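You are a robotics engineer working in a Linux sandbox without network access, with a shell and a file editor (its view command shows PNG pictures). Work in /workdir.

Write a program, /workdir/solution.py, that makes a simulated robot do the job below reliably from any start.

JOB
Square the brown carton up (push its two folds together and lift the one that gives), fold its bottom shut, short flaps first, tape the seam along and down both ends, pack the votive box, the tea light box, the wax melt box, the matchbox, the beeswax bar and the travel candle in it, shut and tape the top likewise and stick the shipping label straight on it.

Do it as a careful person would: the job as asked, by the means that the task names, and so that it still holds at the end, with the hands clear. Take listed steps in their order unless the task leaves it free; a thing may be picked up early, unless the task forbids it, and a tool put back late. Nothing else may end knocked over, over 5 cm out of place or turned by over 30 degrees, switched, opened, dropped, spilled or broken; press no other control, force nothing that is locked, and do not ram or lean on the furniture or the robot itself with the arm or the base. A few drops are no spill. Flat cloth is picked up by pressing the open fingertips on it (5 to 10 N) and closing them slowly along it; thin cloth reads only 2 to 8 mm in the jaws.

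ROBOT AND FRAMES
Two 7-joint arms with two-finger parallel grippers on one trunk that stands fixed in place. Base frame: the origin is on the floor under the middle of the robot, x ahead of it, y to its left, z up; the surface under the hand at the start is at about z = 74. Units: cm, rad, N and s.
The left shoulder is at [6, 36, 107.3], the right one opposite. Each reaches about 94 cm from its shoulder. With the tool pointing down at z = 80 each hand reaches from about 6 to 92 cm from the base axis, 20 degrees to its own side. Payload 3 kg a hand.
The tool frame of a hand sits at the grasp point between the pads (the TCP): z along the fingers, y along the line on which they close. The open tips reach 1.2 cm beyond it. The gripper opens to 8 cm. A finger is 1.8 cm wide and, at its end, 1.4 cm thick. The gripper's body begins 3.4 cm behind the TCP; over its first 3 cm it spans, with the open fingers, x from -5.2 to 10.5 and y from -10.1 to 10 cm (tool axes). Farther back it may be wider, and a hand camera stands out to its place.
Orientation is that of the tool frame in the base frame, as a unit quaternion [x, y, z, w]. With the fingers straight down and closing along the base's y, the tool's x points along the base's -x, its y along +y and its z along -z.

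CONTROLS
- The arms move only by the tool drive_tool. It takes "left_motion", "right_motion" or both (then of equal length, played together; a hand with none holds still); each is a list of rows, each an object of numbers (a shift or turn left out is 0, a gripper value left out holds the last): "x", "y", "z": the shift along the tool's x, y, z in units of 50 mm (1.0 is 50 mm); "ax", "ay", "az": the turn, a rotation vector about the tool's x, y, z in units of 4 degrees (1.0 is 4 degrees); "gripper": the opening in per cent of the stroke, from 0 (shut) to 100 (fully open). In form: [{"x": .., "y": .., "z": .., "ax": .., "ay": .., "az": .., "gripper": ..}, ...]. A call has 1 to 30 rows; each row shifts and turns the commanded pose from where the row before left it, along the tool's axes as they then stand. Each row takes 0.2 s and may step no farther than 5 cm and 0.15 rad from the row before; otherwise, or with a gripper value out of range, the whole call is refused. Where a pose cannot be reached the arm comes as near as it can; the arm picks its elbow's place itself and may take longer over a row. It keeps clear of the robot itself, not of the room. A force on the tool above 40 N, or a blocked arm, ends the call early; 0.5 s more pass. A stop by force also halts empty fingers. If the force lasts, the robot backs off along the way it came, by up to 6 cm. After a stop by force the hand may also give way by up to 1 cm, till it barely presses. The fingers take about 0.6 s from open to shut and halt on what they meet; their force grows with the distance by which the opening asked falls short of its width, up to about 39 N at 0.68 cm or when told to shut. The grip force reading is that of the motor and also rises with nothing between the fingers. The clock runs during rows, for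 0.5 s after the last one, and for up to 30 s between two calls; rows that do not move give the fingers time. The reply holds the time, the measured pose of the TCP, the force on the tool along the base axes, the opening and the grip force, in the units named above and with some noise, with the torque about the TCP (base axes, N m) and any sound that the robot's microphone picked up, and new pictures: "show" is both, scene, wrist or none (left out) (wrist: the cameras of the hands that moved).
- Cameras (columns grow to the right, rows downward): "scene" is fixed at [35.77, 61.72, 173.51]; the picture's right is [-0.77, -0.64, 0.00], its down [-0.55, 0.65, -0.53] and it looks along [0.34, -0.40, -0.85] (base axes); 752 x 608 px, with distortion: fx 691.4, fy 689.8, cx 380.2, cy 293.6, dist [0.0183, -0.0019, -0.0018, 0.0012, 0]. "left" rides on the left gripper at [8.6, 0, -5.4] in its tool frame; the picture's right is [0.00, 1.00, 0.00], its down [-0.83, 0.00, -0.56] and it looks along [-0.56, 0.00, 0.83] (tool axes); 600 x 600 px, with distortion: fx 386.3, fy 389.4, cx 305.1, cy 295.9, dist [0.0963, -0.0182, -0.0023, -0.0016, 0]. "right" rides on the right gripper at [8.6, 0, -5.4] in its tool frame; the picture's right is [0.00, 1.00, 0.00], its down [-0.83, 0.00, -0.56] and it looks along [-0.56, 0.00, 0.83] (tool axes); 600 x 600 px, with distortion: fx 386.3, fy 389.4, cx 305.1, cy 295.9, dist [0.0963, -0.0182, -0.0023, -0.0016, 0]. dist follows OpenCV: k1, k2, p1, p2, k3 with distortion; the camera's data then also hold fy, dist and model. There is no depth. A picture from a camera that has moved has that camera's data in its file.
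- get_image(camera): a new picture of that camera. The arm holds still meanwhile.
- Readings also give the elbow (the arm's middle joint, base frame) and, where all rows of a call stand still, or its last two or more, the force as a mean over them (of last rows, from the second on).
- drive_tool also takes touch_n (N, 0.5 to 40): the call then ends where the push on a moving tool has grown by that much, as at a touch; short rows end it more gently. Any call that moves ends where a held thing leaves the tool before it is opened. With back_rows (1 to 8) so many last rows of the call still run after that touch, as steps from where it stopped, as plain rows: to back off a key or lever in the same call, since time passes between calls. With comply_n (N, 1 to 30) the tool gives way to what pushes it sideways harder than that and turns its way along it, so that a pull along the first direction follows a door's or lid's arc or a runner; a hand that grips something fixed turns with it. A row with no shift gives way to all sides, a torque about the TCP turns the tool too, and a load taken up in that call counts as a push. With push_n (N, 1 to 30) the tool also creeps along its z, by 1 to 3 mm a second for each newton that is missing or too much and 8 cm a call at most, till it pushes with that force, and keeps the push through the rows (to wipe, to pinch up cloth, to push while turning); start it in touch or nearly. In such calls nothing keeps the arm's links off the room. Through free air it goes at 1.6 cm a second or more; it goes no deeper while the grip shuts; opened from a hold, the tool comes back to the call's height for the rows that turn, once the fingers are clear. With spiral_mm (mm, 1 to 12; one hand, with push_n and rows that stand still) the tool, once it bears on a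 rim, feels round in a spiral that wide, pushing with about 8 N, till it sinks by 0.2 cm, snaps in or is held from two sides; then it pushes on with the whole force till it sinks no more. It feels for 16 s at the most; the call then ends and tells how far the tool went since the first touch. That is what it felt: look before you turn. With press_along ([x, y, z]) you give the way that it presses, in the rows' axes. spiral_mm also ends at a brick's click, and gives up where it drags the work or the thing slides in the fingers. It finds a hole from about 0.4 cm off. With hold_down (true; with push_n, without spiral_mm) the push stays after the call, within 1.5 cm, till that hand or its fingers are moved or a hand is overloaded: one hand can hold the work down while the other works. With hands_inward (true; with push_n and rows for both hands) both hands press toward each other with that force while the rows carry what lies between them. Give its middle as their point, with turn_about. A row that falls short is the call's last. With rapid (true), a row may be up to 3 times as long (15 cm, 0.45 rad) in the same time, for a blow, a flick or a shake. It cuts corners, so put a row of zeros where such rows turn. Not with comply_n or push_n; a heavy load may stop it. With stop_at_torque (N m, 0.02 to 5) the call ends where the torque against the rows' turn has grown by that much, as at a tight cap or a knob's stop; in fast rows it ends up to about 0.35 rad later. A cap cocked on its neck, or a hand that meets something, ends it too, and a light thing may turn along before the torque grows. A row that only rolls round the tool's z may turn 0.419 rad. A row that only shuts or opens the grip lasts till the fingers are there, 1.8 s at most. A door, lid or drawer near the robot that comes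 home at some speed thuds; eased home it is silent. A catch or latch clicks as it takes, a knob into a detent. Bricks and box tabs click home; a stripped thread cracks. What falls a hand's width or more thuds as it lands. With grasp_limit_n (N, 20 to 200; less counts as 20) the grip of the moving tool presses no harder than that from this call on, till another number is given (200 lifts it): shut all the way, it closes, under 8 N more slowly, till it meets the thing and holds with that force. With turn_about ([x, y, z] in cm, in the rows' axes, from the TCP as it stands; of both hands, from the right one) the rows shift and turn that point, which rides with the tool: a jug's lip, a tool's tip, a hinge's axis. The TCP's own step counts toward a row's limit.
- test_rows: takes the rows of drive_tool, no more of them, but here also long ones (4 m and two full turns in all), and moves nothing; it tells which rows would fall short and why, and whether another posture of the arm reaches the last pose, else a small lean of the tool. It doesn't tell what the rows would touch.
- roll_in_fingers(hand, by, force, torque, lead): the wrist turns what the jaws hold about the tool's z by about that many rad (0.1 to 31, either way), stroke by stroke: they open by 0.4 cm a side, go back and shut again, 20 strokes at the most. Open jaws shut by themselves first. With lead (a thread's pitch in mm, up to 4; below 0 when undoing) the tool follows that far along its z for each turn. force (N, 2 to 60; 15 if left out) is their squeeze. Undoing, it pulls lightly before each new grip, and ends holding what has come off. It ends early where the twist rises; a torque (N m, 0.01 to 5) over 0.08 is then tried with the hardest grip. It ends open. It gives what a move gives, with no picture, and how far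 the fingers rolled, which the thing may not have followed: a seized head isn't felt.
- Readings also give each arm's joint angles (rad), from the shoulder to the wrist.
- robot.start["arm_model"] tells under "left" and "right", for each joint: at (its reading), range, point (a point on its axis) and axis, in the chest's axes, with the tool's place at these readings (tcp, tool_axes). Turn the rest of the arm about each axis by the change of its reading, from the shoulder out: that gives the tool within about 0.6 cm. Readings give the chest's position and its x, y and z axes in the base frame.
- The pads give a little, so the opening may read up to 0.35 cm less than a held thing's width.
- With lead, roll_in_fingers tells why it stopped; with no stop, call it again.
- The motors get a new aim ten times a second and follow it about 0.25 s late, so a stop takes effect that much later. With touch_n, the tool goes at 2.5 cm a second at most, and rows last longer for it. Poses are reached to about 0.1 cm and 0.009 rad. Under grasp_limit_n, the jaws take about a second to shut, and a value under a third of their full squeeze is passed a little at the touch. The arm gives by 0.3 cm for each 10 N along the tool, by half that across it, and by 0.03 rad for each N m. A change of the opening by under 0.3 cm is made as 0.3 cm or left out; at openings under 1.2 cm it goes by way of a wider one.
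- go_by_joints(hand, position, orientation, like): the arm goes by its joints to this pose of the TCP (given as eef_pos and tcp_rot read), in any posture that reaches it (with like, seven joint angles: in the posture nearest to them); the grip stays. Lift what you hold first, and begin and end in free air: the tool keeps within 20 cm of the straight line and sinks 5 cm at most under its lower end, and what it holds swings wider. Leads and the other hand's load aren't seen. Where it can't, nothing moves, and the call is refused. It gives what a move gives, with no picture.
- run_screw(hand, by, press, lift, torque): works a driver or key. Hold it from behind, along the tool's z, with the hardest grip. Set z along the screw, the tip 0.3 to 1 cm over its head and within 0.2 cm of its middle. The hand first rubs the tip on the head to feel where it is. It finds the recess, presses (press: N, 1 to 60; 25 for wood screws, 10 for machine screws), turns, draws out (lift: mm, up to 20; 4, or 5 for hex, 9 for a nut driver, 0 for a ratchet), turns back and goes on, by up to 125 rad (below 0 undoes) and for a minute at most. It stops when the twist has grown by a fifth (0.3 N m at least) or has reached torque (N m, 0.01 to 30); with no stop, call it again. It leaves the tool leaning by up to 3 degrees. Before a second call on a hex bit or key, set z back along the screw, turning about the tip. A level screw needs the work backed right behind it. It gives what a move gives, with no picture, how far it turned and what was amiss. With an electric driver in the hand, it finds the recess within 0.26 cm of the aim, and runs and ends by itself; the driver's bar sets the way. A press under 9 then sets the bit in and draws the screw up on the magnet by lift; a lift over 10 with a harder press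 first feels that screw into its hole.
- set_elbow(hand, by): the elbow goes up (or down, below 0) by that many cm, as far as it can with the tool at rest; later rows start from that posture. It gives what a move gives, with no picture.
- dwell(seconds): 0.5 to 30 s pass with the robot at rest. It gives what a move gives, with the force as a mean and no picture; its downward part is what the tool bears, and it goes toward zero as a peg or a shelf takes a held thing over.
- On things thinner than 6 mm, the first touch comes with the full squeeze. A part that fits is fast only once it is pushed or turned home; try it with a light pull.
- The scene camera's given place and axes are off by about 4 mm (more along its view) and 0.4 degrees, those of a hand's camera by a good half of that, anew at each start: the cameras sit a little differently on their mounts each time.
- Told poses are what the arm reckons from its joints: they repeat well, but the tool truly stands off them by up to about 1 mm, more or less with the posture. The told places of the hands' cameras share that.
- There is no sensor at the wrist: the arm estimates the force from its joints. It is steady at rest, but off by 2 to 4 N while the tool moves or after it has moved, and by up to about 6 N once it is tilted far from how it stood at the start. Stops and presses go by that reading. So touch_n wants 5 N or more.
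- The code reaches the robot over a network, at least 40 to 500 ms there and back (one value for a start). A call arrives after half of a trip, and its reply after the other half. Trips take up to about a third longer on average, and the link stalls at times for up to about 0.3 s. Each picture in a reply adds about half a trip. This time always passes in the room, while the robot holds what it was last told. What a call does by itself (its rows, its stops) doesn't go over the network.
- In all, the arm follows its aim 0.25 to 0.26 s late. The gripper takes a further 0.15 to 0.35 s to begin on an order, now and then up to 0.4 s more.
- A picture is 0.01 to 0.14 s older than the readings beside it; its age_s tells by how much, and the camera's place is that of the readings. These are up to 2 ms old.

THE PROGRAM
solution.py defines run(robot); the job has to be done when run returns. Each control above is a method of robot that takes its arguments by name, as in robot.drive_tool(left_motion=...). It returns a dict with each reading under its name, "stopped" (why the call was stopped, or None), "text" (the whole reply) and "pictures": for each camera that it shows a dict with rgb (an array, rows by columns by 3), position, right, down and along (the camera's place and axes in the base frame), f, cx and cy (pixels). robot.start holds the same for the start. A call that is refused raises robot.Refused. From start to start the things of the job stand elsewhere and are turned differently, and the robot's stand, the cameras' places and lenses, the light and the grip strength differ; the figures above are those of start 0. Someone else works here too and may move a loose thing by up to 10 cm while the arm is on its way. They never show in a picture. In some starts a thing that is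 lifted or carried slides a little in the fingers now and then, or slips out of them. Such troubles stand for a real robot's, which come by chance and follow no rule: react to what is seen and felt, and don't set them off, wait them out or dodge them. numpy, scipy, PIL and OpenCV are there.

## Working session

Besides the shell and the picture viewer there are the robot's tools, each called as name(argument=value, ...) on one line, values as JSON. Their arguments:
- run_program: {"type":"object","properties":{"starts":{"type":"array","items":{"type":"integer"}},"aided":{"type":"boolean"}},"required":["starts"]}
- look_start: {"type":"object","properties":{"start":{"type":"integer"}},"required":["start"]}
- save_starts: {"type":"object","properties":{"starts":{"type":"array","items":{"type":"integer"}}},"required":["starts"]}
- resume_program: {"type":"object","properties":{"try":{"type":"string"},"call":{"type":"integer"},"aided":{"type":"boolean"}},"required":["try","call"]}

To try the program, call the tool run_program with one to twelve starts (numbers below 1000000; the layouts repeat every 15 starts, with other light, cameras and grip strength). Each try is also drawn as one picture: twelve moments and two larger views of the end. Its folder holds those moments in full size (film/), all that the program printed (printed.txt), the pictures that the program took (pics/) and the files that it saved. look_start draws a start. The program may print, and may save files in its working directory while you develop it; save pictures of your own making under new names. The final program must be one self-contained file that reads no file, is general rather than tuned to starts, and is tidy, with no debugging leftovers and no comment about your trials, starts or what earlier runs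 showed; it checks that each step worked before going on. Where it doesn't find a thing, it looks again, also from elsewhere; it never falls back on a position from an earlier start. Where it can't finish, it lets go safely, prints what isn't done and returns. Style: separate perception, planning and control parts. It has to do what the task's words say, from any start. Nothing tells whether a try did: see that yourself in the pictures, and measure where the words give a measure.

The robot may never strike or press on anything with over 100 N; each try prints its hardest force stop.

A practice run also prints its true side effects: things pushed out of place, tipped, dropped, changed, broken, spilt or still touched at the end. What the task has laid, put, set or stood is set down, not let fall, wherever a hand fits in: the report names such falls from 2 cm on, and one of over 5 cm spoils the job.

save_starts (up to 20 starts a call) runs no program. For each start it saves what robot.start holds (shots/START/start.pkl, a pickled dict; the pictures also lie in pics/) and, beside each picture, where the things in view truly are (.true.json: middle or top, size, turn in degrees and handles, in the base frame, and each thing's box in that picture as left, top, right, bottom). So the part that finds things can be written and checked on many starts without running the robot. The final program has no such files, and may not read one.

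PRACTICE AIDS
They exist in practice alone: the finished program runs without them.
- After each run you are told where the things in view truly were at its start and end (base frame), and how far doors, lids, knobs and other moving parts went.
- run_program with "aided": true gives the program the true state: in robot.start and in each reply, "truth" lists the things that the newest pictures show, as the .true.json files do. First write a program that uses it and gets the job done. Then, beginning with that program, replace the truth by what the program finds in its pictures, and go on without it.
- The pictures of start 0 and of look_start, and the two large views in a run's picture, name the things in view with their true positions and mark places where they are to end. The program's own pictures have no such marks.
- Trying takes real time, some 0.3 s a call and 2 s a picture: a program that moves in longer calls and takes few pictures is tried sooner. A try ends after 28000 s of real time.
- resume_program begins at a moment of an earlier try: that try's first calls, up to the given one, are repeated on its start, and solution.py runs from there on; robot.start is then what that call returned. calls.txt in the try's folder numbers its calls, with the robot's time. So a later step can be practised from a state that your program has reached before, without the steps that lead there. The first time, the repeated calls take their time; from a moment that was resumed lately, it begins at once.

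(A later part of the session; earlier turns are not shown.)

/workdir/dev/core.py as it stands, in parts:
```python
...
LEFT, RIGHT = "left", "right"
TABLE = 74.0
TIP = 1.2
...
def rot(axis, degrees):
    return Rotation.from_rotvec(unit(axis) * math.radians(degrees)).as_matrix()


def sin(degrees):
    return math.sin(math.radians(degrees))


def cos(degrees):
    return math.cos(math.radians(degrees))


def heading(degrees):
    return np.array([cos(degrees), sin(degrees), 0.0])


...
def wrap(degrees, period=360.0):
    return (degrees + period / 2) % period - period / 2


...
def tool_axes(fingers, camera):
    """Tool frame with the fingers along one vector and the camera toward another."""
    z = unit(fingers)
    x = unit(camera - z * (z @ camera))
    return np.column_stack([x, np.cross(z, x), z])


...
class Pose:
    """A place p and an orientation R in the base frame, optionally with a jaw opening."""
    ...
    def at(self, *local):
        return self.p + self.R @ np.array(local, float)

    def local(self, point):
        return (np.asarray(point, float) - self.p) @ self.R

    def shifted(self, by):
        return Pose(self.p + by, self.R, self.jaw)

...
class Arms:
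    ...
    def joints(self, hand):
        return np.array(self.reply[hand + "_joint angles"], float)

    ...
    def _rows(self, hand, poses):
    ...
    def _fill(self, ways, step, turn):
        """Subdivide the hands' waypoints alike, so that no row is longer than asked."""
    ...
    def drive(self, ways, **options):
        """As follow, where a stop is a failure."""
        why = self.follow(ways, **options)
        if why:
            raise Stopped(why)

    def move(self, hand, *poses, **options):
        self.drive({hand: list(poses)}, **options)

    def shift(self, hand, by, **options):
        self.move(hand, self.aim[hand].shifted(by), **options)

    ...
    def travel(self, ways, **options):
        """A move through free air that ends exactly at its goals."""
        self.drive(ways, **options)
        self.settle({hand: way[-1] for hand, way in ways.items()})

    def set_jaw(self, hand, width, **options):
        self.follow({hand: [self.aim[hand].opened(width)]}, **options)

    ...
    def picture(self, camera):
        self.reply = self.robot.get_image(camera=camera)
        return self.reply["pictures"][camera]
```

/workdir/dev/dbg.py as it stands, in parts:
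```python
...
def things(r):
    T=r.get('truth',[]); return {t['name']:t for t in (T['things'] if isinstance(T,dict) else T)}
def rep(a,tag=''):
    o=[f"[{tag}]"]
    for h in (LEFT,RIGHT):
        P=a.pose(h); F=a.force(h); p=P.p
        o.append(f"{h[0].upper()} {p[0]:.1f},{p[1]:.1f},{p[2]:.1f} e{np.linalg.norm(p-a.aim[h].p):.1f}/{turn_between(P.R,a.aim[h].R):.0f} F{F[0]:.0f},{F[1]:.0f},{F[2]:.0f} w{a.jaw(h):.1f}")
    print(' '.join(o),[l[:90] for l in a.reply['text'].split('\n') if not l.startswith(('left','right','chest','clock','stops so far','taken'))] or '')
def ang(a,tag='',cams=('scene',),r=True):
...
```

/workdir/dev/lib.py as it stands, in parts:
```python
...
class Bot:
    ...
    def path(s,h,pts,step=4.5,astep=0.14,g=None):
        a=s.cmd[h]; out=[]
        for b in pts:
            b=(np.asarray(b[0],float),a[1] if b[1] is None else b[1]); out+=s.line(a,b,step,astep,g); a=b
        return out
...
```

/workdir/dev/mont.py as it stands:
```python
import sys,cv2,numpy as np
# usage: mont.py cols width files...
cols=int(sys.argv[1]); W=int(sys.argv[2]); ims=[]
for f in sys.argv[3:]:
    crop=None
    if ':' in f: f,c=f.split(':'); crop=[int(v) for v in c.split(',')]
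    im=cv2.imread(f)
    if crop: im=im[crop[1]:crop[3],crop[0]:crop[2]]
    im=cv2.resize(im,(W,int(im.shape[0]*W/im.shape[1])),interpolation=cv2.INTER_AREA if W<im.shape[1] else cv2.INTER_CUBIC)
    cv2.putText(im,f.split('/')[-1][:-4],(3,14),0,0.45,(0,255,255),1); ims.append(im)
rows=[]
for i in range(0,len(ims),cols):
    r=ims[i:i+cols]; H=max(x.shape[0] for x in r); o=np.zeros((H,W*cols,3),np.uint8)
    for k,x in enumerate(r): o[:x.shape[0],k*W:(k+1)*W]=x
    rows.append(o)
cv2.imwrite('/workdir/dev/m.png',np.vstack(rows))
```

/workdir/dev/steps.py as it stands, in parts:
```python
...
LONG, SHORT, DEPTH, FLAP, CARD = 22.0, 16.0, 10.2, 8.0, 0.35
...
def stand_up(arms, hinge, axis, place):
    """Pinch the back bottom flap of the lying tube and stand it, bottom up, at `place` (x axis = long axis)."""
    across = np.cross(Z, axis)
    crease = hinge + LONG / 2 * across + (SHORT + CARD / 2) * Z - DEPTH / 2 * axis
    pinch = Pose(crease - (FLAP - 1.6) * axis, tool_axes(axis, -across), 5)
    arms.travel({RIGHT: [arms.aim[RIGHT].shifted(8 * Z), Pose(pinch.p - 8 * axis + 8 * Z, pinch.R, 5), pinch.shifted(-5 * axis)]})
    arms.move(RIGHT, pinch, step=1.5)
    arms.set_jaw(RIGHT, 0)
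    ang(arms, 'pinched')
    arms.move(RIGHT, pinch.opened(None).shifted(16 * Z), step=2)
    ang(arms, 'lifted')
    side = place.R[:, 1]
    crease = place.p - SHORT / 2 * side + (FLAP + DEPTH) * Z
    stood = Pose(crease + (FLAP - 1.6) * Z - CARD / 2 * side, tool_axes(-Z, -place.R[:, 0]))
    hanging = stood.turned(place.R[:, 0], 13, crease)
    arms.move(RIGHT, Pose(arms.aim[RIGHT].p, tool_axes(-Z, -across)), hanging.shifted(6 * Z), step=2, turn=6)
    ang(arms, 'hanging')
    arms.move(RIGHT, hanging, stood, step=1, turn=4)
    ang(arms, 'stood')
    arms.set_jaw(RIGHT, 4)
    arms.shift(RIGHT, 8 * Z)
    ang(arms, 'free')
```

resume_program(try="017_start1", call=32, aided=true)

```text
start 1: the program ran to its end; ended at 122 s after 31 calls; force stops 0; side effects: none; picture: runs/019_start1/film.png
truly, at the start (base frame, cm): brown carton middle [73.0, 18.0, 74.2], turned -90.0 degrees; votive box middle [73.2, 57.1, 76.1], turned 25.0 degrees; brown carton inside top [68.5, 18.0, 82.3], turned -90.0 degrees; tea light box middle [73.5, 46.4, 75.7], turned -29.0 degrees; wax melt box middle [85.4, 47.4, 75.4], turned -173.0 degrees; matchbox middle [67.3, 34.0, 74.9], turned -155.0 degrees; beeswax bar middle [86.1, 36.8, 75.1], turned -153.0 degrees; travel candle middle [65.2, 56.2, 75.8], turned 12.0 degrees; shipping label middle [77.5, -34.0, 81.5], turned -90.0 degrees; red tape gun middle [73.9, -19.1, 76.9], turned 10.0 degrees; brown carton right bottom flap middle [64.3, -1.0, 74.5], turned to -0.0 degrees (shut 90.0, open 0.0); brown carton right wall middle [73.0, -1.0, 74.5], turned to 2.0 degrees (shut 90.0, open 0.0); brown carton back bottom flap middle [63.9, 2.0, 75.1], turned to 0.0 degrees (shut 90.0, open 0.0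); brown carton back wall middle [73.0, 2.0, 75.1], turned to 178.0 degrees (shut 90.0, open 0.0); brown carton right top flap middle [81.7, -1.0, 74.5], turned to -0.0 degrees (shut 90.0, open 0.0); brown carton back top flap middle [82.1, 2.0, 75.1], turned to 0.0 degrees (shut 90.0, open 0.0)
truly, at the end (base frame, cm): brown carton middle [69.1, 12.5, 87.1], turned 160.0 degrees; votive box middle [73.2, 57.1, 76.1], turned 25.0 degrees; brown carton inside top [66.3, 4.8, 91.6], turned 160.0 degrees; shipping label middle [77.5, -34.0, 81.5], turned -90.0 degrees; brown carton back bottom flap middle [61.5, -2.0, 96.3], turned to 0.1 degrees (shut 90.0, open 0.0); brown carton left bottom flap middle [75.8, 1.4, 95.9], turned to 0.0 degrees (shut 90.0, open 0.0); brown carton right bottom flap middle [54.8, 9.1, 95.9], turned to -0.0 degrees (shut 90.0, open 0.0); brown carton front bottom flap middle [69.0, 12.5, 96.3], turned to 0.3 degrees (shut 90.0, open 0.0); brown carton back wall middle [61.5, -2.0, 87.1], turned to 97.9 degrees (shut 90.0, open 0.0); brown carton left wall middle [75.8, 1.4, 87.1], turned to 82.1 degrees (shut 90.0, open 0.0); brown carton right wall middle [54.8, 9.1, 87.1], turned to 82.1 degrees (shut 90.0, open 0.0); brown carton back top flap middle [61.5, -1.9, 78.0], turned to 1.0 degrees (shut 90.0, open 0.0); brown carton left top flap middle [75.8, 1.4, 78.4], turned to 0.0 degrees (shut 90.0, open 0.0); brown carton right top flap middle [54.8, 9.1, 78.4], turned to 0.3 degrees (shut 90.0, open 0.0); brown carton front top flap middle [69.0, 12.5, 78.0], turned to 0.6 degrees (shut 90.0, open 0.0); red tape gun middle [73.9, -19.2, 76.9], turned 10.0 degrees
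truly, parts that move: brown carton right bottom flap turns from 90 (shut) to 0 (open) degrees: -0 at the start, -0 to -0 on the way, -0 at the end; brown carton right wall turns from 90 (shut) to 0 (open) degrees: 2 at the start, 2 to 135 on the way, 82.1 at the end; brown carton back bottom flap turns from 90 (shut) to 0 (open) degrees: 0 at the start, -2.8 to 1.5 on the way, 0.1 at the end; brown carton back wall turns from 90 (shut) to 0 (open) degrees: 178 at the start, 45 to 178 on the way, 97.9 at the end; brown carton right top flap turns from 90 (shut) to 0 (open) degrees: -0 at the start, -0 to 0.3 on the way, 0.3 at the end; brown carton back top flap turns from 90 (shut) to 0 (open) degrees: 0 at the start, 0 to 1 on the way, 1 at the end; brown carton left wall turns from 90 (shut) to 0 (open) degrees: 35.9 at the start, 35.9 to 135 on the way, 82.1 at the end; brown carton left bottom flap turns from 90 (shut) to 0 (open) degrees: 0 at the start, 0 to 0 on the way, 0 at the end
[back] L 66.0,19.9,76.0 e0.3/0 F-0,-1,2 w0.0 R 68.0,-6.8,90.8 e0.0/0 F-4,-6,20 w4.1 
    C[68.0, 6.0, 74.2] y-89 t0 lw=79 rw=79
[92] L 66.0,20.1,76.0 e0.1/0 F-2,4,0 w0.0 R 68.0,-3.1,91.1 e0.0/0 F-2,-5,21 w4.3 
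    C[68.0, 6.0, 74.2] y-90 t0 lw=92 rw=92
[138] L 55.1,41.9,101.9 e0.2/0 F2,0,0 w0.0 R 68.1,6.7,86.5 e0.8/1 F0,-8,22 w4.0 
    C[68.3, 6.4, 74.2] y-90 t0 lw=135 rw=135
[110] L 55.1,41.9,101.9 e0.2/0 F2,1,0 w0.0 R 67.8,1.3,89.7 e0.5/0 F0,1,3 w4.0 
    C[68.0, 5.4, 74.2] y-90 t0 lw=115 rw=115
[95] L 55.1,41.9,101.9 e0.2/0 F2,0,1 w0.0 R 67.8,-2.5,90.9 e0.4/1 F-2,-0,4 w4.0 
    C[68.0, 5.4, 74.2] y-90 t0 lw=101 rw=101
[rel] L 55.1,41.9,101.9 e0.2/0 F1,-0,3 w0.0 R 67.8,-4.5,96.6 e0.6/1 F0,-1,1 w4.0 
    C[68.0, 5.4, 74.2] y-90 t0 lw=84 rw=84
[pinched] L 55.1,41.9,101.9 e0.2/0 F-0,2,1 w0.0 R 56.5,5.4,90.5 e0.0/0 F-2,-2,2 w0.3 
    C[68.0, 5.4, 74.2] y-90 t0 lw=84 rw=84
[lifted] L 55.2,41.9,101.9 e0.2/0 F-0,1,1 w0.0 R 56.5,5.5,106.4 e0.1/0 F-2,-1,1 w0.3 
    C[67.4, 5.4, 89.9] y-90 t2 lw=84 rw=84
[hanging] L 55.1,41.9,101.9 e0.2/0 F-0,-1,-0 w0.0 R 62.8,-4.0,104.4 e0.1/0 F0,-0,1 w0.3 
    C[69.3, 13.1, 95.8] y160 t100 babof=-3 lw=82 rw=82
[stood] L 55.1,41.9,101.9 e0.2/0 F-1,-1,1 w0.0 R 63.2,-2.6,98.8 e0.2/0 F-2,-1,3 w0.3 
    C[69.1, 12.5, 87.1] y160 t90 lw=82 rw=82
[free] L 55.2,41.9,101.9 e0.2/0 F0,0,-1 w0.0 R 63.2,-2.6,106.7 e0.1/0 F-1,-1,0 w4.0 
    C[69.1, 12.5, 87.1] y160 t90 lw=82 rw=82
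```

```bash
cd /workdir
cat > dev/clear.py <<'EOF'
from core import *
def boxes(jaw=0):
    h=jaw/2
    return {'body':([-2.9,-10.2,-11],[2.9,10.2,-3.4]),'box':([-5.2,-1.5,-8.2],[-2.5,1.5,-4.5]),'cam':([7.6,-1.4,-8.4],[11.1,1.4,-5.1]),
     'strut':([2.5,-0.8,-11],[9.5,0.8,-8]),'wrist':([-4.3,-4.3,-25],[4.3,4.3,-11]),
     'f1':([-0.9,h,-2.4],[0.9,h+1.4,1.2]),'f2':([-0.9,-h-1.4,-2.4],[0.9,-h,1.2]),'g1':([-1.05,h,-3.4],[1.05,h+2.6,-1.6]),'g2':([-1.05,-h-2.6,-3.4],[1.05,-h,-1.6])}
def dist(P,pts,jaw=0,skip=()):
    q=P.local(pts); o={}
    for n,(lo,hi) in boxes(jaw).items():
        if n in skip: continue
        d=np.maximum(np.array(lo)-q,q-np.array(hi)); o[n]=(np.linalg.norm(np.maximum(d,0),axis=1)+np.minimum(d.max(1),0)).min()-0.18
    return o
def rect(o,u,v,step=0.5):
    o,u,v=map(lambda t:np.array(t,float),(o,u,v))
    a=np.linspace(0,1,int(np.linalg.norm(u)/step)+2); b=np.linspace(0,1,int(np.linalg.norm(v)/step)+2)
    return (o+a[:,None,None]*u+b[None,:,None]*v).reshape(-1,3)
def carton(s1=0,s2=0,l1=0,l2=0):
    "origin: centre at the long flaps' hinge level; s1 at +x, l1 at +y"
    p={}
    for n,sg,a in (('s1',1,s1),('s2',-1,s2)):
        p[n]=rect([sg*11.17,-7.7,-0.4],[0,15.4,0],[-sg*8*sin(a),0,8*cos(a)]); p['w'+n]=rect([sg*11.17,-8,-0.4],[0,16,0],[0,0,-9.4])
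    for n,sg,a in (('l1',1,l1),('l2',-1,l2)):
        p[n]=rect([-11,sg*8.17,0],[22,0,0],[0,-sg*8*sin(a),8*cos(a)]); p['w'+n]=rect([-11,sg*8.17,0],[22,0,0],[0,0,-10.2])
    return p
def tip_corners(jaw=0):
    h=jaw/2+1.4; return np.array([[x,y,1.2] for x in(-.9,.9) for y in(-h,h)])
EOF
cat > dev/t.py <<'EOF'
from clear import *
import itertools
def pose(R,phi,d,off):
    u=np.array([-sin(phi),0,cos(phi)]); n=np.array([cos(phi),0,sin(phi)])
    c=tip_corners(); k=c[np.argmin(c@R.T@n)]
    pt=np.array([11,0,-0.4])+d*u+0.35*n
    p=pt-R@k; p[1]=off
    return Pose(p,R)
res=[]
for al,ti,ro,off,d in itertools.product(range(10,56,5),(0,10,20,30),(-20,-10,0,10,20),(-2,-1,0,1,2,3,4),(3,)):
    R=rot(Y,ti)@rot(X,ro)@tool_axes(-Z,heading(-90+al)); w=9,None
    for phi in (60,90,115,135):
        c=carton(phi); P=pose(R,phi,d,off)
        o=dist(P,np.vstack([c['l1'],c['l2'],c['wl1'],c['wl2']])); o2=dist(P,np.vstack([c['s1'],c['ws1']]),skip=('f1','f2','g1','g2'))
        for k,v in list(o.items())+[(k+'s',v) for k,v in o2.items()]:
            if v<w[0]: w=v,(phi,k)
    res.append((round(w[0],2),al,ti,ro,off,d,w[1]))
res.sort(reverse=True)
for r in res[:8]: print(r)
print([r for r in res if r[3]==0][:4])
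EOF
cd dev; time python3 t.py
```

```text
(np.float64(1.38), 30, 30, 0, 1, 3, (135, 'body'))
(np.float64(0.91), 30, 30, 10, 2, 3, (90, 'cam'))
(np.float64(0.85), 25, 30, 0, 1, 3, (90, 'cam'))
(np.float64(0.79), 30, 20, -10, 0, 3, (135, 'bodys'))
(np.float64(0.76), 35, 30, 0, 1, 3, (135, 'body'))
(np.float64(0.76), 35, 20, 0, 1, 3, (60, 'body'))
(np.float64(0.75), 30, 20, 0, 1, 3, (90, 'cam'))
(np.float64(0.74), 30, 30, 0, 2, 3, (115, 'box'))
[(np.float64(1.38), 30, 30, 0, 1, 3, (135, 'body')), (np.float64(0.85), 25, 30, 0, 1, 3, (90, 'cam')), (np.float64(0.76), 35, 30, 0, 1, 3, (135, 'body')), (np.float64(0.76), 35, 20, 0, 1, 3, (60, 'body'))]
real	0m15.916s
user	0m15.985s
sys	0m0.044s
```

```bash
cd /workdir; sed -i 's/stood.turned(place.R\[:, 0\], 13, crease)/stood.turned(place.R[:, 0], 3, crease)/' dev/steps.py
cat >> dev/dbg.py <<'EOF'
def true_box(a,seen=None):
    "standing carton: Pose on the table under the middle, x = long axis (toward +y), and skew"
    if seen is None:
        a.picture('scene'); seen=things(a.reply)
    c=seen['brown carton']; t=np.array(seen['brown carton inside']['top']); yaw=wrap(c['yaw']-90,180)+90
    w=[s['now'] for n,s in seen.items() if n.endswith(('left wall','right wall'))]
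    th=w[0] if w else 180-seen['brown carton back wall']['now']
    return Pose([t[0],t[1],TABLE],rot(Z,yaw)),th
EOF
cat >> dev/steps.py <<'EOF'


def on_flap(crease, inward, R, angle, reach, jaw=0.0):
    """The pose whose shut fingertips touch the outer face of a flap, `reach` from its crease."""
    along, normal = cos(angle) * Z + sin(angle) * inward, sin(angle) * Z - cos(angle) * inward
    corners = np.array([[x, y, TIP] for x in (-0.9, 0.9) for y in (-1.4, 1.4)]) @ R.T
    corner = corners[np.argmin(corners @ normal)]
    side = np.cross(Z, inward)
    return Pose(crease + reach * along + CARD * normal - (corner - side * (corner @ side)), R, jaw)
EOF
cat > solution.py <<'EOF'
import sys
sys.path.insert(0,'/workdir/dev')
from steps import *
@guarded
def run(a):
    place=Pose([64,3,74],rot(Z,90)); side=place.R[:,1]
    crease = place.p - SHORT / 2 * side + (FLAP + DEPTH) * Z
    stood = Pose(crease + (FLAP - 1.6) * Z - CARD / 2 * side, tool_axes(-Z, -place.R[:, 0]))
    a.move(RIGHT, Pose(a.aim[RIGHT].p, stood.R), stood.shifted(4 * Z), step=2, turn=6)
    a.move(RIGHT,stood,step=1); a.set_jaw(RIGHT,4); a.shift(RIGHT,8*Z,step=4)
    B,th=true_box(a,ang(a,'free')); e1,e2=B.R[:,0],B.R[:,1]
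    def P(h,phi,d):
        s=1 if h==LEFT else -1
        R=rot(e2,30*s)@tool_axes(-Z,e2*cos(30)+s*e1*sin(30))
        return on_flap(B.at(s*11,-1,17.8),-s*e1,R,phi,d)
    H=(LEFT,RIGHT)
    a.travel({h:[P(h,-30,4).shifted(12*Z),P(h,-30,4)] for h in H}); ang(a,'ready')
    last=-30
    for t in (30,60,90,110,125,135,100,60,20):
        a.drive({h:[P(h,p,np.interp(p,[30,90],[4,3.2])) for p in np.linspace(last,t,int(abs(t-last)/5)+1)[1:]] for h in H}); last=t
        ang(a,t)
    a.drive({h:[a.aim[h].shifted(12*Z+(8 if h==LEFT else -8)*Y)] for h in H}); ang(a,'off')
EOF
cat runs/019_start1/calls.txt | tail -15
```

```text
49 97.4 s drive_tool
50 98.5 s drive_tool
51 100.1 s drive_tool
52 102.0 s drive_tool
53 102.4 s get_image
54 105.0 s drive_tool
55 105.4 s get_image
56 112.4 s drive_tool
57 114.1 s drive_tool
58 114.5 s get_image
59 117.6 s drive_tool
60 118.0 s get_image
61 119.8 s drive_tool
62 121.1 s drive_tool
63 121.5 s get_image
```

resume_program(try="019_start1", call=55, aided=true)

```text
start 1: the program ran to its end; ended at 149 s after 28 calls; force stops 0; side effects: none; picture: runs/020_start1/film.png
truly, at the start (base frame, cm): brown carton middle [73.0, 18.0, 74.2], turned -90.0 degrees; votive box middle [73.2, 57.1, 76.1], turned 25.0 degrees; brown carton inside top [68.5, 18.0, 82.3], turned -90.0 degrees; tea light box middle [73.5, 46.4, 75.7], turned -29.0 degrees; wax melt box middle [85.4, 47.4, 75.4], turned -173.0 degrees; matchbox middle [67.3, 34.0, 74.9], turned -155.0 degrees; beeswax bar middle [86.1, 36.8, 75.1], turned -153.0 degrees; travel candle middle [65.2, 56.2, 75.8], turned 12.0 degrees; shipping label middle [77.5, -34.0, 81.5], turned -90.0 degrees; red tape gun middle [73.9, -19.1, 76.9], turned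 10.0 degrees; brown carton right bottom flap middle [64.3, -1.0, 74.5], turned to -0.0 degrees (shut 90.0, open 0.0); brown carton right wall middle [73.0, -1.0, 74.5], turned to 2.0 degrees (shut 90.0, open 0.0); brown carton back bottom flap middle [63.9, 2.0, 75.1], turned to 0.0 degrees (shut 90.0, open 0.0); brown carton back wall middle [73.0, 2.0, 75.1], turned to 178.0 degrees (shut 90.0, open 0.0); brown carton right top flap middle [81.7, -1.0, 74.5], turned to -0.0 degrees (shut 90.0, open 0.0); brown carton back top flap middle [82.1, 2.0, 75.1], turned to 0.0 degrees (shut 90.0, open 0.0)
truly, at the end (base frame, cm): brown carton middle [56.0, 3.1, 87.1], turned -89.0 degrees; votive box middle [73.2, 57.1, 76.1], turned 25.0 degrees; tea light box middle [73.5, 46.4, 75.7], turned -29.0 degrees; wax melt box middle [85.4, 47.4, 75.4], turned -173.0 degrees; travel candle middle [65.2, 56.2, 75.8], turned 12.0 degrees; shipping label middle [77.5, -34.0, 81.5], turned -90.0 degrees; brown carton right bottom flap middle [64.4, -4.5, 93.4], turned to 66.5 degrees (shut 90.0, open 0.0); brown carton left bottom flap middle [64.0, 10.4, 93.4], turned to 67.1 degrees (shut 90.0, open 0.0); brown carton right wall middle [64.3, -8.2, 87.1], turned to 88.2 degrees (shut 90.0, open 0.0); brown carton left wall middle [64.1, 14.2, 87.1], turned to 88.2 degrees (shut 90.0, open 0.0); brown carton back bottom flap middle [72.5, 2.9, 96.3], turned to -1.4 degrees (shut 90.0, open 0.0); brown carton front bottom flap middle [55.9, 3.1, 96.3], turned to -1.3 degrees (shut 90.0, open 0.0); brown carton back wall middle [72.4, 2.9, 87.1], turned to 91.8 degrees (shut 90.0, open 0.0); brown carton right top flap middle [64.3, -8.2, 78.4], turned to 0.3 degrees (shut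 90.0, open 0.0); brown carton left top flap middle [64.1, 14.2, 78.4], turned to 0.0 degrees (shut 90.0, open 0.0); red tape gun middle [73.9, -19.2, 76.9], turned 10.0 degrees
truly, parts that move: brown carton right bottom flap turns from 90 (shut) to 0 (open) degrees: -0 at the start, -0 to 121.4 on the way, 66.5 at the end; brown carton right wall turns from 90 (shut) to 0 (open) degrees: 2 at the start, 2 to 135 on the way, 88.2 at the end; brown carton back bottom flap turns from 90 (shut) to 0 (open) degrees: 0 at the start, -3.3 to 1.5 on the way, -1.4 at the end; brown carton back wall turns from 90 (shut) to 0 (open) degrees: 178 at the start, 45 to 178 on the way, 91.8 at the end; brown carton right top flap turns from 90 (shut) to 0 (open) degrees: -0 at the start, -0 to 0.3 on the way, 0.3 at the end; brown carton back top flap turns from 90 (shut) to 0 (open) degrees: 0 at the start, 0 to 0.9 on the way, 0.6 at the end; brown carton left wall turns from 90 (shut) to 0 (open) degrees: 78.6 at the start, 78.6 to 135 on the way, 88.2 at the end; brown carton left bottom flap turns from 90 (shut) to 0 (open) degrees: 0 at the start, 0 to 122.8 on the way, 67.1 at the end
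[free] L 55.2,41.9,101.9 e0.0/0 F-1,-0,-0 w0.0 R 72.1,3.0,106.6 e0.1/0 F-1,-1,2 w4.0 
    C[55.9, 3.1, 87.1] y-90 t90 lw=83 rw=83
[ready] L 65.2,18.4,95.3 e0.1/0 F-2,2,1 w0.0 R 65.1,-12.2,95.3 e0.0/0 F1,-2,0 w0.0 
    C[55.9, 3.1, 87.1] y-90 t90 lw=83 rw=83
[30] L 65.2,14.8,95.8 e0.4/0 F-2,8,2 w0.0 R 65.2,-8.6,95.7 e0.4/0 F0,-9,2 w0.0 
    C[56.0, 4.3, 87.1] y-91 t90 lbof=23 lw=83 rbof=23 rw=83
[60] L 65.2,13.3,94.7 e0.6/0 F-1,5,12 w0.0 R 65.3,-7.2,94.7 e0.7/1 F0,-5,10 w0.0 
    C[56.1, 4.2, 87.1] y-91 t90 babof=-3 fbof=-4 lbof=50 lw=84 rbof=49 rw=84
[90] L 65.2,10.0,94.5 e0.4/0 F-2,0,9 w0.0 R 65.2,-3.8,94.4 e0.4/0 F-0,-4,6 w0.0 
    C[56.0, 3.1, 87.1] y-89 t90 lbof=79 lw=89 rbof=80 rw=89
[110] L 65.1,9.9,93.2 e0.4/0 F-2,-0,6 w0.0 R 65.2,-3.8,93.2 e0.3/0 F1,-1,6 w0.0 
    C[56.0, 3.1, 87.1] y-89 t90 lbof=99 lw=89 rbof=99 rw=89
[125] L 65.1,10.1,92.3 e0.4/0 F2,-5,7 w0.0 R 65.2,-4.0,92.4 e0.4/0 F-1,1,5 w0.0 
    C[55.9, 3.1, 87.1] y-89 t90 lbof=114 lw=89 rbof=112 rw=89
[135] L 65.0,10.4,91.8 e0.4/0 F0,-4,5 w0.0 R 65.1,-4.2,91.9 e0.4/1 F-0,1,5 w0.0 
    C[55.9, 3.1, 87.1] y-89 t90 lbof=123 lw=89 rbof=121 rw=89
[100] L 65.0,10.0,93.5 e0.1/0 F-0,-2,3 w0.0 R 65.1,-3.8,93.5 e0.1/0 F0,-1,1 w0.0 
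    C[55.9, 3.2, 87.1] y-89 t90 lbof=95 lw=88 rbof=95 rw=88
[60] L 65.1,13.2,94.1 e0.0/0 F0,-1,3 w0.0 R 65.1,-7.0,94.2 e0.1/0 F0,-2,1 w0.0 
    C[56.0, 3.1, 87.1] y-89 t90 lbof=67 lw=88 rbof=66 rw=88
[20] L 65.1,15.1,95.9 e0.1/0 F1,1,0 w0.0 R 65.1,-8.8,95.8 e0.1/0 F0,-1,-0 w0.0 
    C[56.0, 3.1, 87.1] y-89 t90 lbof=67 lw=88 rbof=66 rw=88
[off] L 65.2,23.1,107.9 e0.1/0 F0,0,2 w0.0 R 65.1,-16.9,107.8 e0.1/0 F-0,-1,2 w0.0 
    C[56.0, 3.1, 87.1] y-89 t90 lbof=67 lw=88 rbof=66 rw=88
```

```bash
cd /workdir; python3 dev/mont.py 2 700 $(ls runs/020_start1/pics/*scene.png | tail -9 | sed -n '1p;2p;5p;9p' | sed 's/$/:150,80,600,440/')
```

```text
(no output)
```

View /workdir/dev/m.png

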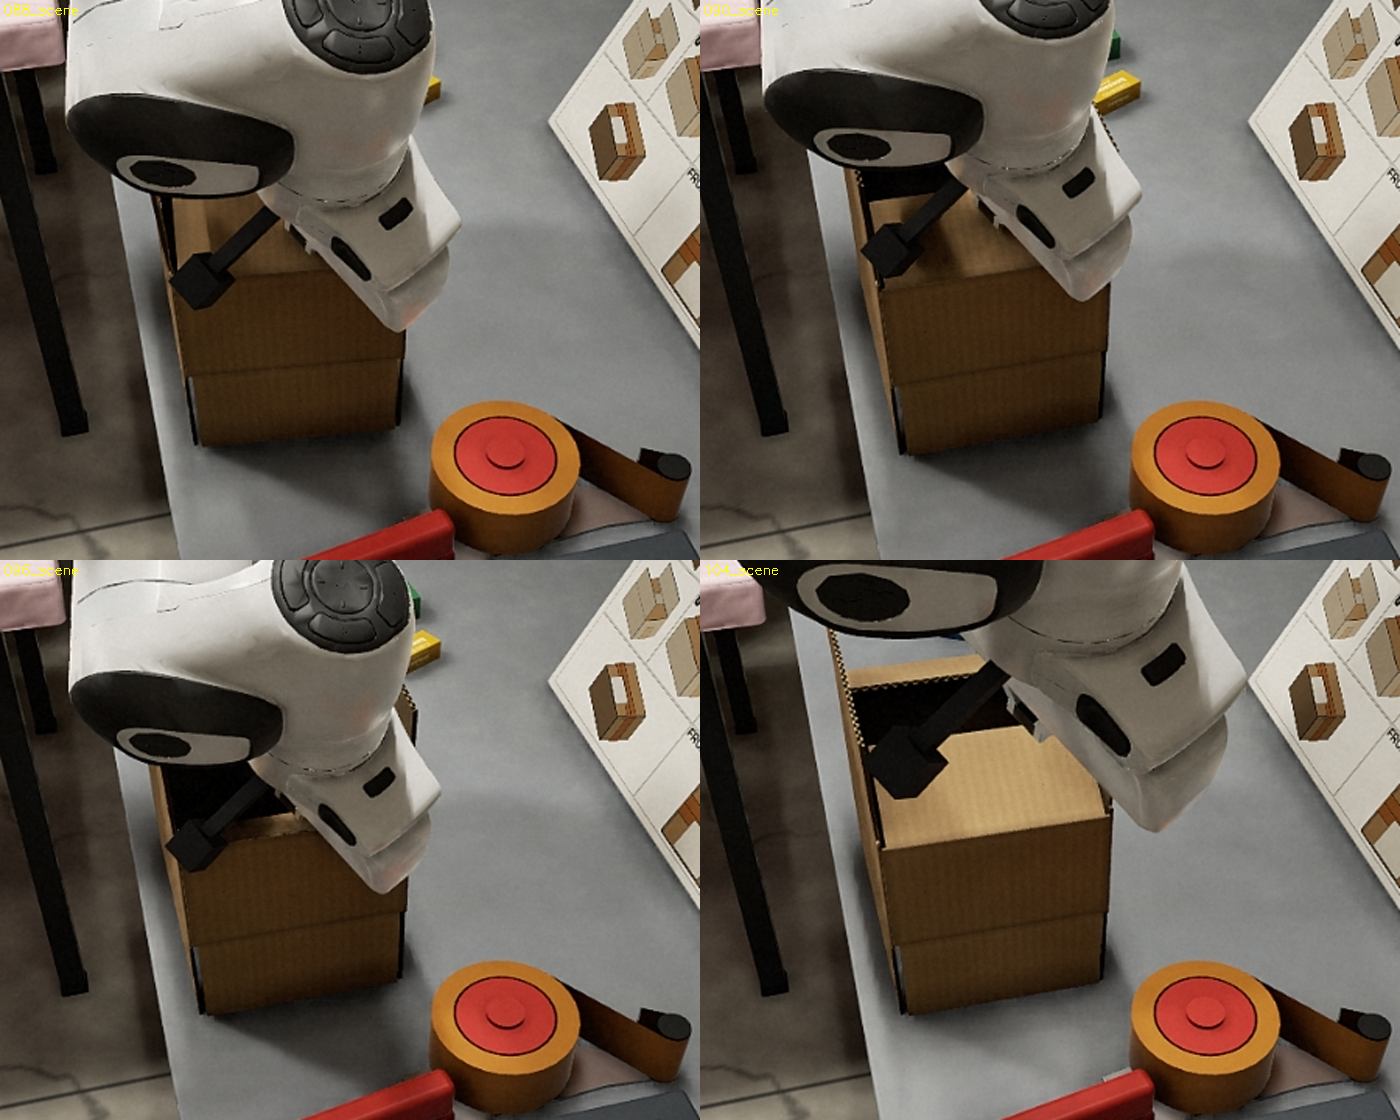

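```bash
cd /workdir; cat > solution.py <<'EOF'
import sys
sys.path.insert(0,'/workdir/dev')
from steps import *
@guarded
def run(a):
    B=Pose([64.15,3.1,74],rot(Z,90)); e1,e2=B.R[:,0],B.R[:,1]
    def P(h,phi,d):
        s=1 if h==LEFT else -1
        R=rot(e2,30*s)@tool_axes(-Z,e2*cos(30)+s*e1*sin(30))
        return on_flap(B.at(s*11,-1,17.8),-s*e1,R,phi,d)
    H=(LEFT,RIGHT)
    last=135
    for t in (150,160,100,60):
        a.drive({h:[P(h,p,3.2) for p in np.linspace(last,t,int(abs(t-last)/4)+1)[1:]] for h in H}); last=t
        if t!=100: ang(a,t)
    a.drive({h:[a.aim[h].shifted(14*Z+(8 if h==LEFT else -8)*Y)] for h in H})
    def Q(h,phi,d):
        s=1 if h==LEFT else -1
        R=rot(e1,-40 if h==LEFT else 5)@tool_axes(-Z,s*e2)
        return on_flap(B.at(s*1,s*8,18.2),-s*e2,R,phi,d)
    g=Q(RIGHT,-15,5).shifted(8*Z)
    a.move(RIGHT,Pose(a.aim[RIGHT].p,tool_axes(-Z,-Y)),Pose(g.p-10*Y,g.R))
    a.travel({h:[Q(h,-15,5).shifted(8*Z),Q(h,-15,5)] for h in H}); ang(a,'ready'); print(a.joints(RIGHT),a.joints(LEFT))
    last=-15
    for t in (15,30,50,70,90):
        a.drive({h:[Q(h,p,5) for p in np.linspace(last,t,int(abs(t-last)/4)+1)[1:]] for h in H}); last=t
        ang(a,t)
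EOF
cat runs/020_start1/calls.txt | tail -12
```

```text
72 134.9 s drive_tool
73 135.4 s get_image
74 136.9 s drive_tool
75 137.3 s get_image
76 139.7 s drive_tool
77 140.1 s get_image
78 142.7 s drive_tool
79 143.1 s get_image
80 145.7 s drive_tool
81 146.2 s get_image
82 148.1 s drive_tool
83 148.4 s get_image
```

resume_program(try="020_start1", call=77, aided=true)

```text
start 1: the program ran to its end; ended at 165 s after 12 calls; force stops 1, the hardest at 40 N; side effects: none; picture: runs/021_start1/film.png
truly, at the start (base frame, cm): brown carton middle [73.0, 18.0, 74.2], turned -90.0 degrees; votive box middle [73.2, 57.1, 76.1], turned 25.0 degrees; brown carton inside top [68.5, 18.0, 82.3], turned -90.0 degrees; tea light box middle [73.5, 46.4, 75.7], turned -29.0 degrees; wax melt box middle [85.4, 47.4, 75.4], turned -173.0 degrees; matchbox middle [67.3, 34.0, 74.9], turned -155.0 degrees; beeswax bar middle [86.1, 36.8, 75.1], turned -153.0 degrees; travel candle middle [65.2, 56.2, 75.8], turned 12.0 degrees; shipping label middle [77.5, -34.0, 81.5], turned -90.0 degrees; red tape gun middle [73.9, -19.1, 76.9], turned 10.0 degrees; brown carton right bottom flap middle [64.3, -1.0, 74.5], turned to -0.0 degrees (shut 90.0, open 0.0); brown carton right wall middle [73.0, -1.0, 74.5], turned to 2.0 degrees (shut 90.0, open 0.0); brown carton back bottom flap middle [63.9, 2.0, 75.1], turned to 0.0 degrees (shut 90.0, open 0.0); brown carton back wall middle [73.0, 2.0, 75.1], turned to 178.0 degrees (shut 90.0, open 0.0); brown carton right top flap middle [81.7, -1.0, 74.5], turned to -0.0 degrees (shut 90.0, open 0.0); brown carton back top flap middle [82.1, 2.0, 75.1], turned to 0.0 degrees (shut 90.0, open 0.0)
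truly, at the end (base frame, cm): brown carton middle [56.0, 1.9, 87.1], turned -92.0 degrees; votive box middle [73.2, 57.1, 76.1], turned 25.0 degrees; brown carton inside top [64.2, 1.6, 91.6], turned -92.0 degrees; tea light box middle [73.5, 46.4, 75.7], turned -29.0 degrees; wax melt box middle [85.4, 47.4, 75.4], turned -173.0 degrees; matchbox middle [67.3, 34.0, 74.9], turned -155.0 degrees; beeswax bar middle [86.1, 36.8, 75.1], turned -153.0 degrees; travel candle middle [65.2, 56.2, 75.8], turned 12.0 degrees; shipping label middle [77.5, -34.0, 81.5], turned -90.0 degrees; brown carton back bottom flap middle [72.3, 0.8, 96.3], turned to 0.6 degrees (shut 90.0, open 0.0); brown carton front bottom flap middle [55.4, 1.9, 96.2], turned to -8.5 degrees (shut 90.0, open 0.0); brown carton left bottom flap middle [64.4, 8.5, 92.6], turned to 78.4 degrees (shut 90.0, open 0.0); brown carton back wall middle [72.3, 0.8, 87.1], turned to 91.6 degrees (shut 90.0, open 0.0); brown carton right bottom flap middle [64.0, -5.9, 92.7], turned to 77.7 degrees (shut 90.0, open 0.0); brown carton left wall middle [64.6, 12.5, 87.1], turned to 88.4 degrees (shut 90.0, open 0.0); brown carton right wall middle [63.7, -9.8, 87.1], turned to 88.4 degrees (shut 90.0, open 0.0)
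truly, parts that move: brown carton right bottom flap turns from 90 (shut) to 0 (open) degrees: -0 at the start, -0 to 133.4 on the way, 77.7 at the end; brown carton right wall turns from 90 (shut) to 0 (open) degrees: 2 at the start, 2 to 88.5 on the way, 88.4 at the end; brown carton back bottom flap turns from 90 (shut) to 0 (open) degrees: 0 at the start, -3.6 to 1.5 on the way, 0.6 at the end; brown carton back wall turns from 90 (shut) to 0 (open) degrees: 178 at the start, 91.5 to 178 on the way, 91.6 at the end; brown carton right top flap turns from 90 (shut) to 0 (open) degrees: -0 at the start, -0 to 0.3 on the way, 0.3 at the end; brown carton back top flap turns from 90 (shut) to 0 (open) degrees: 0 at the start, 0 to 1 on the way, 1 at the end; brown carton left bottom flap turns from 90 (shut) to 0 (open) degrees: 0 at the start, 0 to 134.4 on the way, 78.4 at the end; brown carton front bottom flap turns from 90 (shut) to 0 (open) degrees: 0.3 at the start, -8.5 to 0.3 on the way, -8.5 at the end
[150] L 65.1,11.0,91.4 e0.5/0 F1,-10,8 w0.0 R 65.1,-4.7,91.3 e0.5/0 F-0,8,5 w0.0 
    C[55.9, 3.2, 87.1] y-89 t90 lbof=134 lw=88 rbof=133 rw=88
[160] L 65.1,11.0,91.4 e1.0/1 F0,-18,15 w0.0 R 65.0,-4.8,91.3 e1.0/1 F2,16,10 w0.0 
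    C[55.9, 3.2, 87.1] y-89 t90 lbof=134 lw=88 rbof=133 rw=88
[60] L 65.3,13.6,93.9 e0.1/0 F-0,2,2 w0.0 R 65.2,-7.4,93.9 e0.1/0 F0,-1,0 w0.0 
    C[56.0, 3.2, 87.1] y-89 t90 lbof=79 lw=88 rbof=78 rw=88
FAILED stopped in row 4 (left hand): the force on the tool passed its limit at 40 N (the readings are from after the stop); the commanded pose is now the measured one ['run:23', 'travel:201', 'settle:192']
[fail] L 55.4,6.7,101.7 e0.0/0 F0,-1,1 w0.0 R 74.5,-0.1,100.9 e0.0/0 F-2,-3,1 w0.0 ['stopped in row 4 (left hand): the force on the tool passed its limit at 40 N (the readings']
    C[56.0, 1.9, 87.1] y-92 t90 fbof=-8 lbof=78 lw=88 rbof=78 rw=88
```

```bash
cd /workdir; tail -12 runs/021_start1/calls.txt; python3 dev/mont.py 2 700 $(ls runs/021_start1/pics/*scene.png | tail -1) $(ls runs/021_start1/film/*.png | tail -3)
```

```text
78 142.3 s drive_tool
79 142.6 s get_image
80 144.1 s drive_tool
81 144.5 s get_image
82 149.4 s drive_tool
83 152.2 s drive_tool
84 152.6 s get_image
85 154.6 s drive_tool
86 160.0 s drive_tool
87 162.0 s drive_tool
88 163.9 s drive_tool
89 164.3 s get_image
```

View /workdir/dev/m.png

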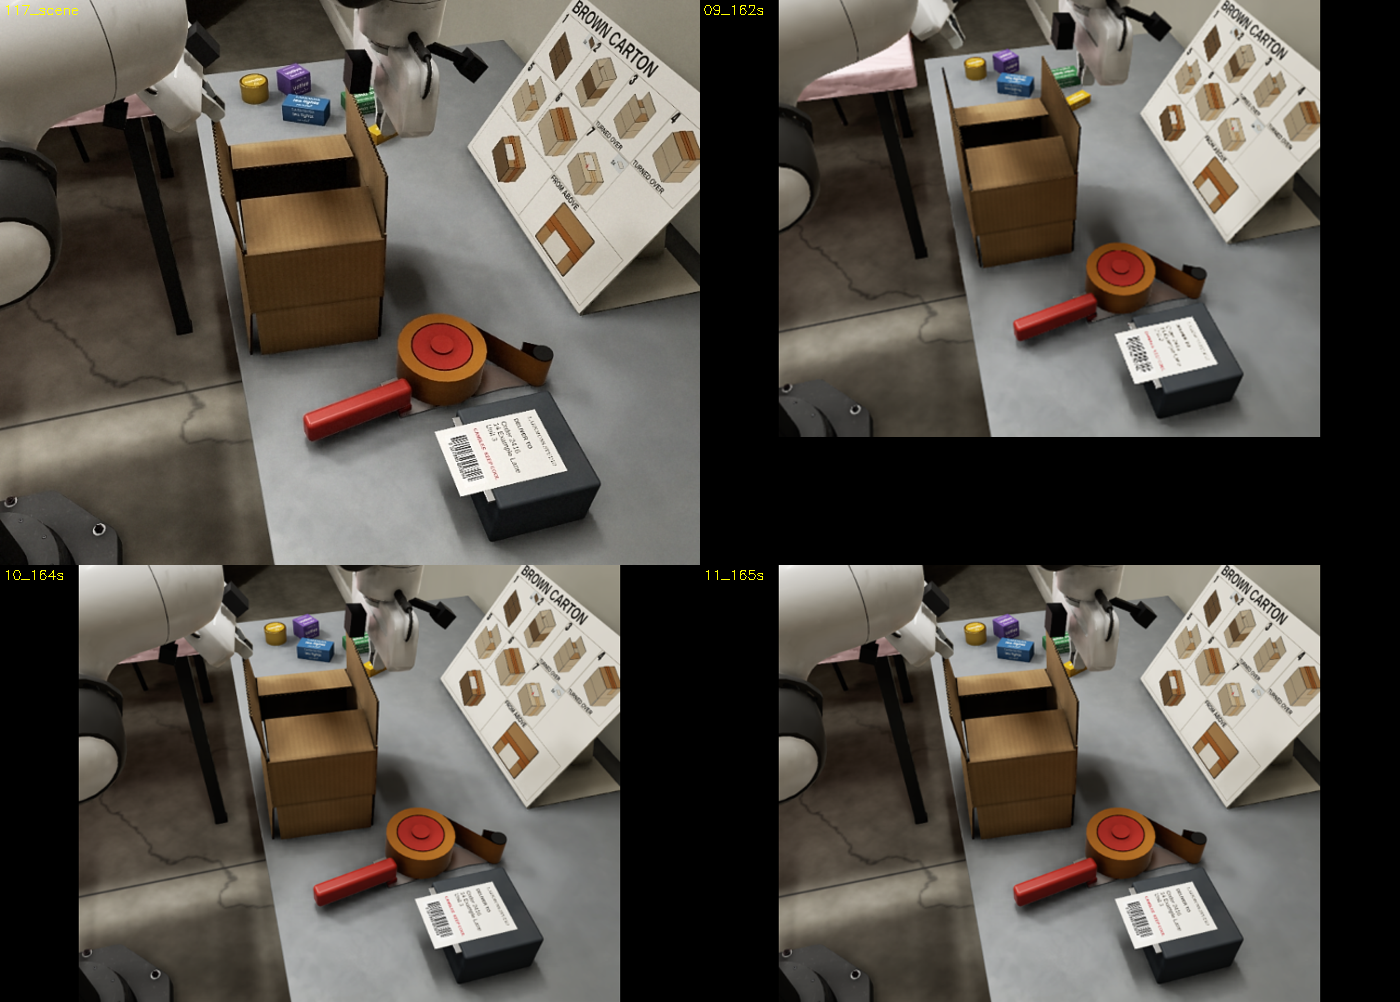

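```bash
cd /workdir
cat >> dev/dbg.py <<'EOF'
def said(r): return ' | '.join(l[:330] for l in r['text'].split('\n') if not l.startswith(('left_','right_','chest','clock','stops so far','taken')))
def test(a,ways,tag=''):
    r=a.robot.test_rows(**{h+'_motion':a._rows(h,w) for h,w in a._fill(ways,12,25).items()}); print('T',tag,said(r))
EOF
cat > solution.py <<'EOF'
import sys
sys.path.insert(0,'/workdir/dev')
from steps import *
@guarded
def run(a):
    B=Pose([64.15,3.1,74],rot(Z,90)); e1,e2=B.R[:,0],B.R[:,1]
    H=(LEFT,RIGHT)
    def Q(h,phi,d):
        s=1 if h==LEFT else -1
        R=rot(e1,-40 if h==LEFT else 5)@tool_axes(-Z,s*e2)
        return on_flap(B.at(s*1,s*8,18.2),-s*e2,R,phi,d)
    print(a.joints(RIGHT),a.joints(LEFT))
    for h in H: test(a,{h:[Q(h,-15,5).shifted(8*Z),Q(h,-15,5),Q(h,90,5)]},h)
    test(a,{h:[Q(h,-15,5).shifted(8*Z),Q(h,-15,5),Q(h,90,5)] for h in H},'both')
    a.drive({h:[Q(h,-15,5).shifted(8*Z)] for h in H}); print(said(a.reply)); rep(a)
EOF
```

```text
(no output)
```

resume_program(try="021_start1", call=86, aided=true)

```text
start 1: the program ran to its end; ended at 163 s after 4 calls; force stops 0; side effects: none; picture: runs/022_start1/film.png
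truly, at the start (base frame, cm): brown carton middle [73.0, 18.0, 74.2], turned -90.0 degrees; votive box middle [73.2, 57.1, 76.1], turned 25.0 degrees; brown carton inside top [68.5, 18.0, 82.3], turned -90.0 degrees; tea light box middle [73.5, 46.4, 75.7], turned -29.0 degrees; wax melt box middle [85.4, 47.4, 75.4], turned -173.0 degrees; matchbox middle [67.3, 34.0, 74.9], turned -155.0 degrees; beeswax bar middle [86.1, 36.8, 75.1], turned -153.0 degrees; travel candle middle [65.2, 56.2, 75.8], turned 12.0 degrees; shipping label middle [77.5, -34.0, 81.5], turned -90.0 degrees; red tape gun middle [73.9, -19.1, 76.9], turned 10.0 degrees; brown carton right bottom flap middle [64.3, -1.0, 74.5], turned to -0.0 degrees (shut 90.0, open 0.0); brown carton right wall middle [73.0, -1.0, 74.5], turned to 2.0 degrees (shut 90.0, open 0.0); brown carton back bottom flap middle [63.9, 2.0, 75.1], turned to 0.0 degrees (shut 90.0, open 0.0); brown carton back wall middle [73.0, 2.0, 75.1], turned to 178.0 degrees (shut 90.0, open 0.0); brown carton right top flap middle [81.7, -1.0, 74.5], turned to -0.0 degrees (shut 90.0, open 0.0); brown carton back top flap middle [82.1, 2.0, 75.1], turned to 0.0 degrees (shut 90.0, open 0.0)
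truly, at the end (base frame, cm): brown carton middle [56.0, 3.2, 87.1], turned -89.0 degrees; votive box middle [73.2, 57.1, 76.1], turned 25.0 degrees; brown carton inside top [64.2, 3.3, 91.6], turned -89.0 degrees; tea light box middle [73.5, 46.4, 75.7], turned -29.0 degrees; wax melt box middle [85.4, 47.4, 75.4], turned -173.0 degrees; beeswax bar middle [86.1, 36.8, 75.1], turned -153.0 degrees; travel candle middle [65.2, 56.2, 75.8], turned 12.0 degrees; shipping label middle [77.5, -34.0, 81.5], turned -90.0 degrees; brown carton back bottom flap middle [72.5, 2.9, 96.3], turned to -1.3 degrees (shut 90.0, open 0.0); brown carton front bottom flap middle [55.9, 3.2, 96.3], turned to -1.3 degrees (shut 90.0, open 0.0); brown carton left bottom flap middle [64.0, 10.3, 92.6], turned to 78.6 degrees (shut 90.0, open 0.0); brown carton right bottom flap middle [64.4, -4.2, 92.7], turned to 77.8 degrees (shut 90.0, open 0.0); brown carton back wall middle [72.4, 2.9, 87.1], turned to 91.8 degrees (shut 90.0, open 0.0); brown carton left wall middle [64.1, 14.2, 87.1], turned to 88.2 degrees (shut 90.0, open 0.0); brown carton right wall middle [64.4, -8.1, 87.1], turned to 88.2 degrees (shut 90.0, open 0.0); brown carton left top flap middle [64.1, 14.2, 78.4], turned to 0.0 degrees (shut 90.0, open 0.0)
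truly, parts that move: brown carton right bottom flap turns from 90 (shut) to 0 (open) degrees: -0 at the start, -0 to 133.4 on the way, 77.8 at the end; brown carton right wall turns from 90 (shut) to 0 (open) degrees: 2 at the start, 2 to 88.4 on the way, 88.2 at the end; brown carton back bottom flap turns from 90 (shut) to 0 (open) degrees: 0 at the start, -1.3 to 0 on the way, -1.3 at the end; brown carton back wall turns from 90 (shut) to 0 (open) degrees: 178 at the start, 91.6 to 178 on the way, 91.8 at the end; brown carton right top flap turns from 90 (shut) to 0 (open) degrees: -0 at the start, -0 to 0.3 on the way, 0.3 at the end; brown carton back top flap turns from 90 (shut) to 0 (open) degrees: 0 at the start, -0.1 to 0.6 on the way, 0.6 at the end; brown carton left bottom flap turns from 90 (shut) to 0 (open) degrees: 96 at the start, 78.6 to 134.4 on the way, 78.6 at the end; brown carton left wall turns from 90 (shut) to 0 (open) degrees: 88.3 at the start, 88.2 to 88.4 on the way, 88.2 at the end
[ 0.34   0.785  0.068  0.911 -0.012  1.531 -2.752] [-0.438  0.185  0.579  1.909  0.485  1.061 -0.635]
T left every row is in reach
T right right hand would fall short: row 1, 2 (row 1: the arm is stretched; short by 5.2 cm and 0.0 rad; another posture of the arm reaches the last pose)
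T both right hand would fall short: row 2, 3, 4 (row 2: the arm is stretched; short by 1.7 cm and 0.0 rad; another posture of the arm reaches the last pose)
right hand out of reach, approached as far as the arm can: row 4 (row 4: the arm is stretched; short by 0.8 cm and 0.0 rad) | left joints allow a turn about the tool's z of: [3.665, -2.618] | right joints allow a turn about the tool's z of: [4.887, -0.873]
[] L 58.4,11.6,106.3 e9.3/22 F1,4,2 w0.0 R 74.8,-3.0,105.9 e5.1/0 F0,0,1 w0.0
```

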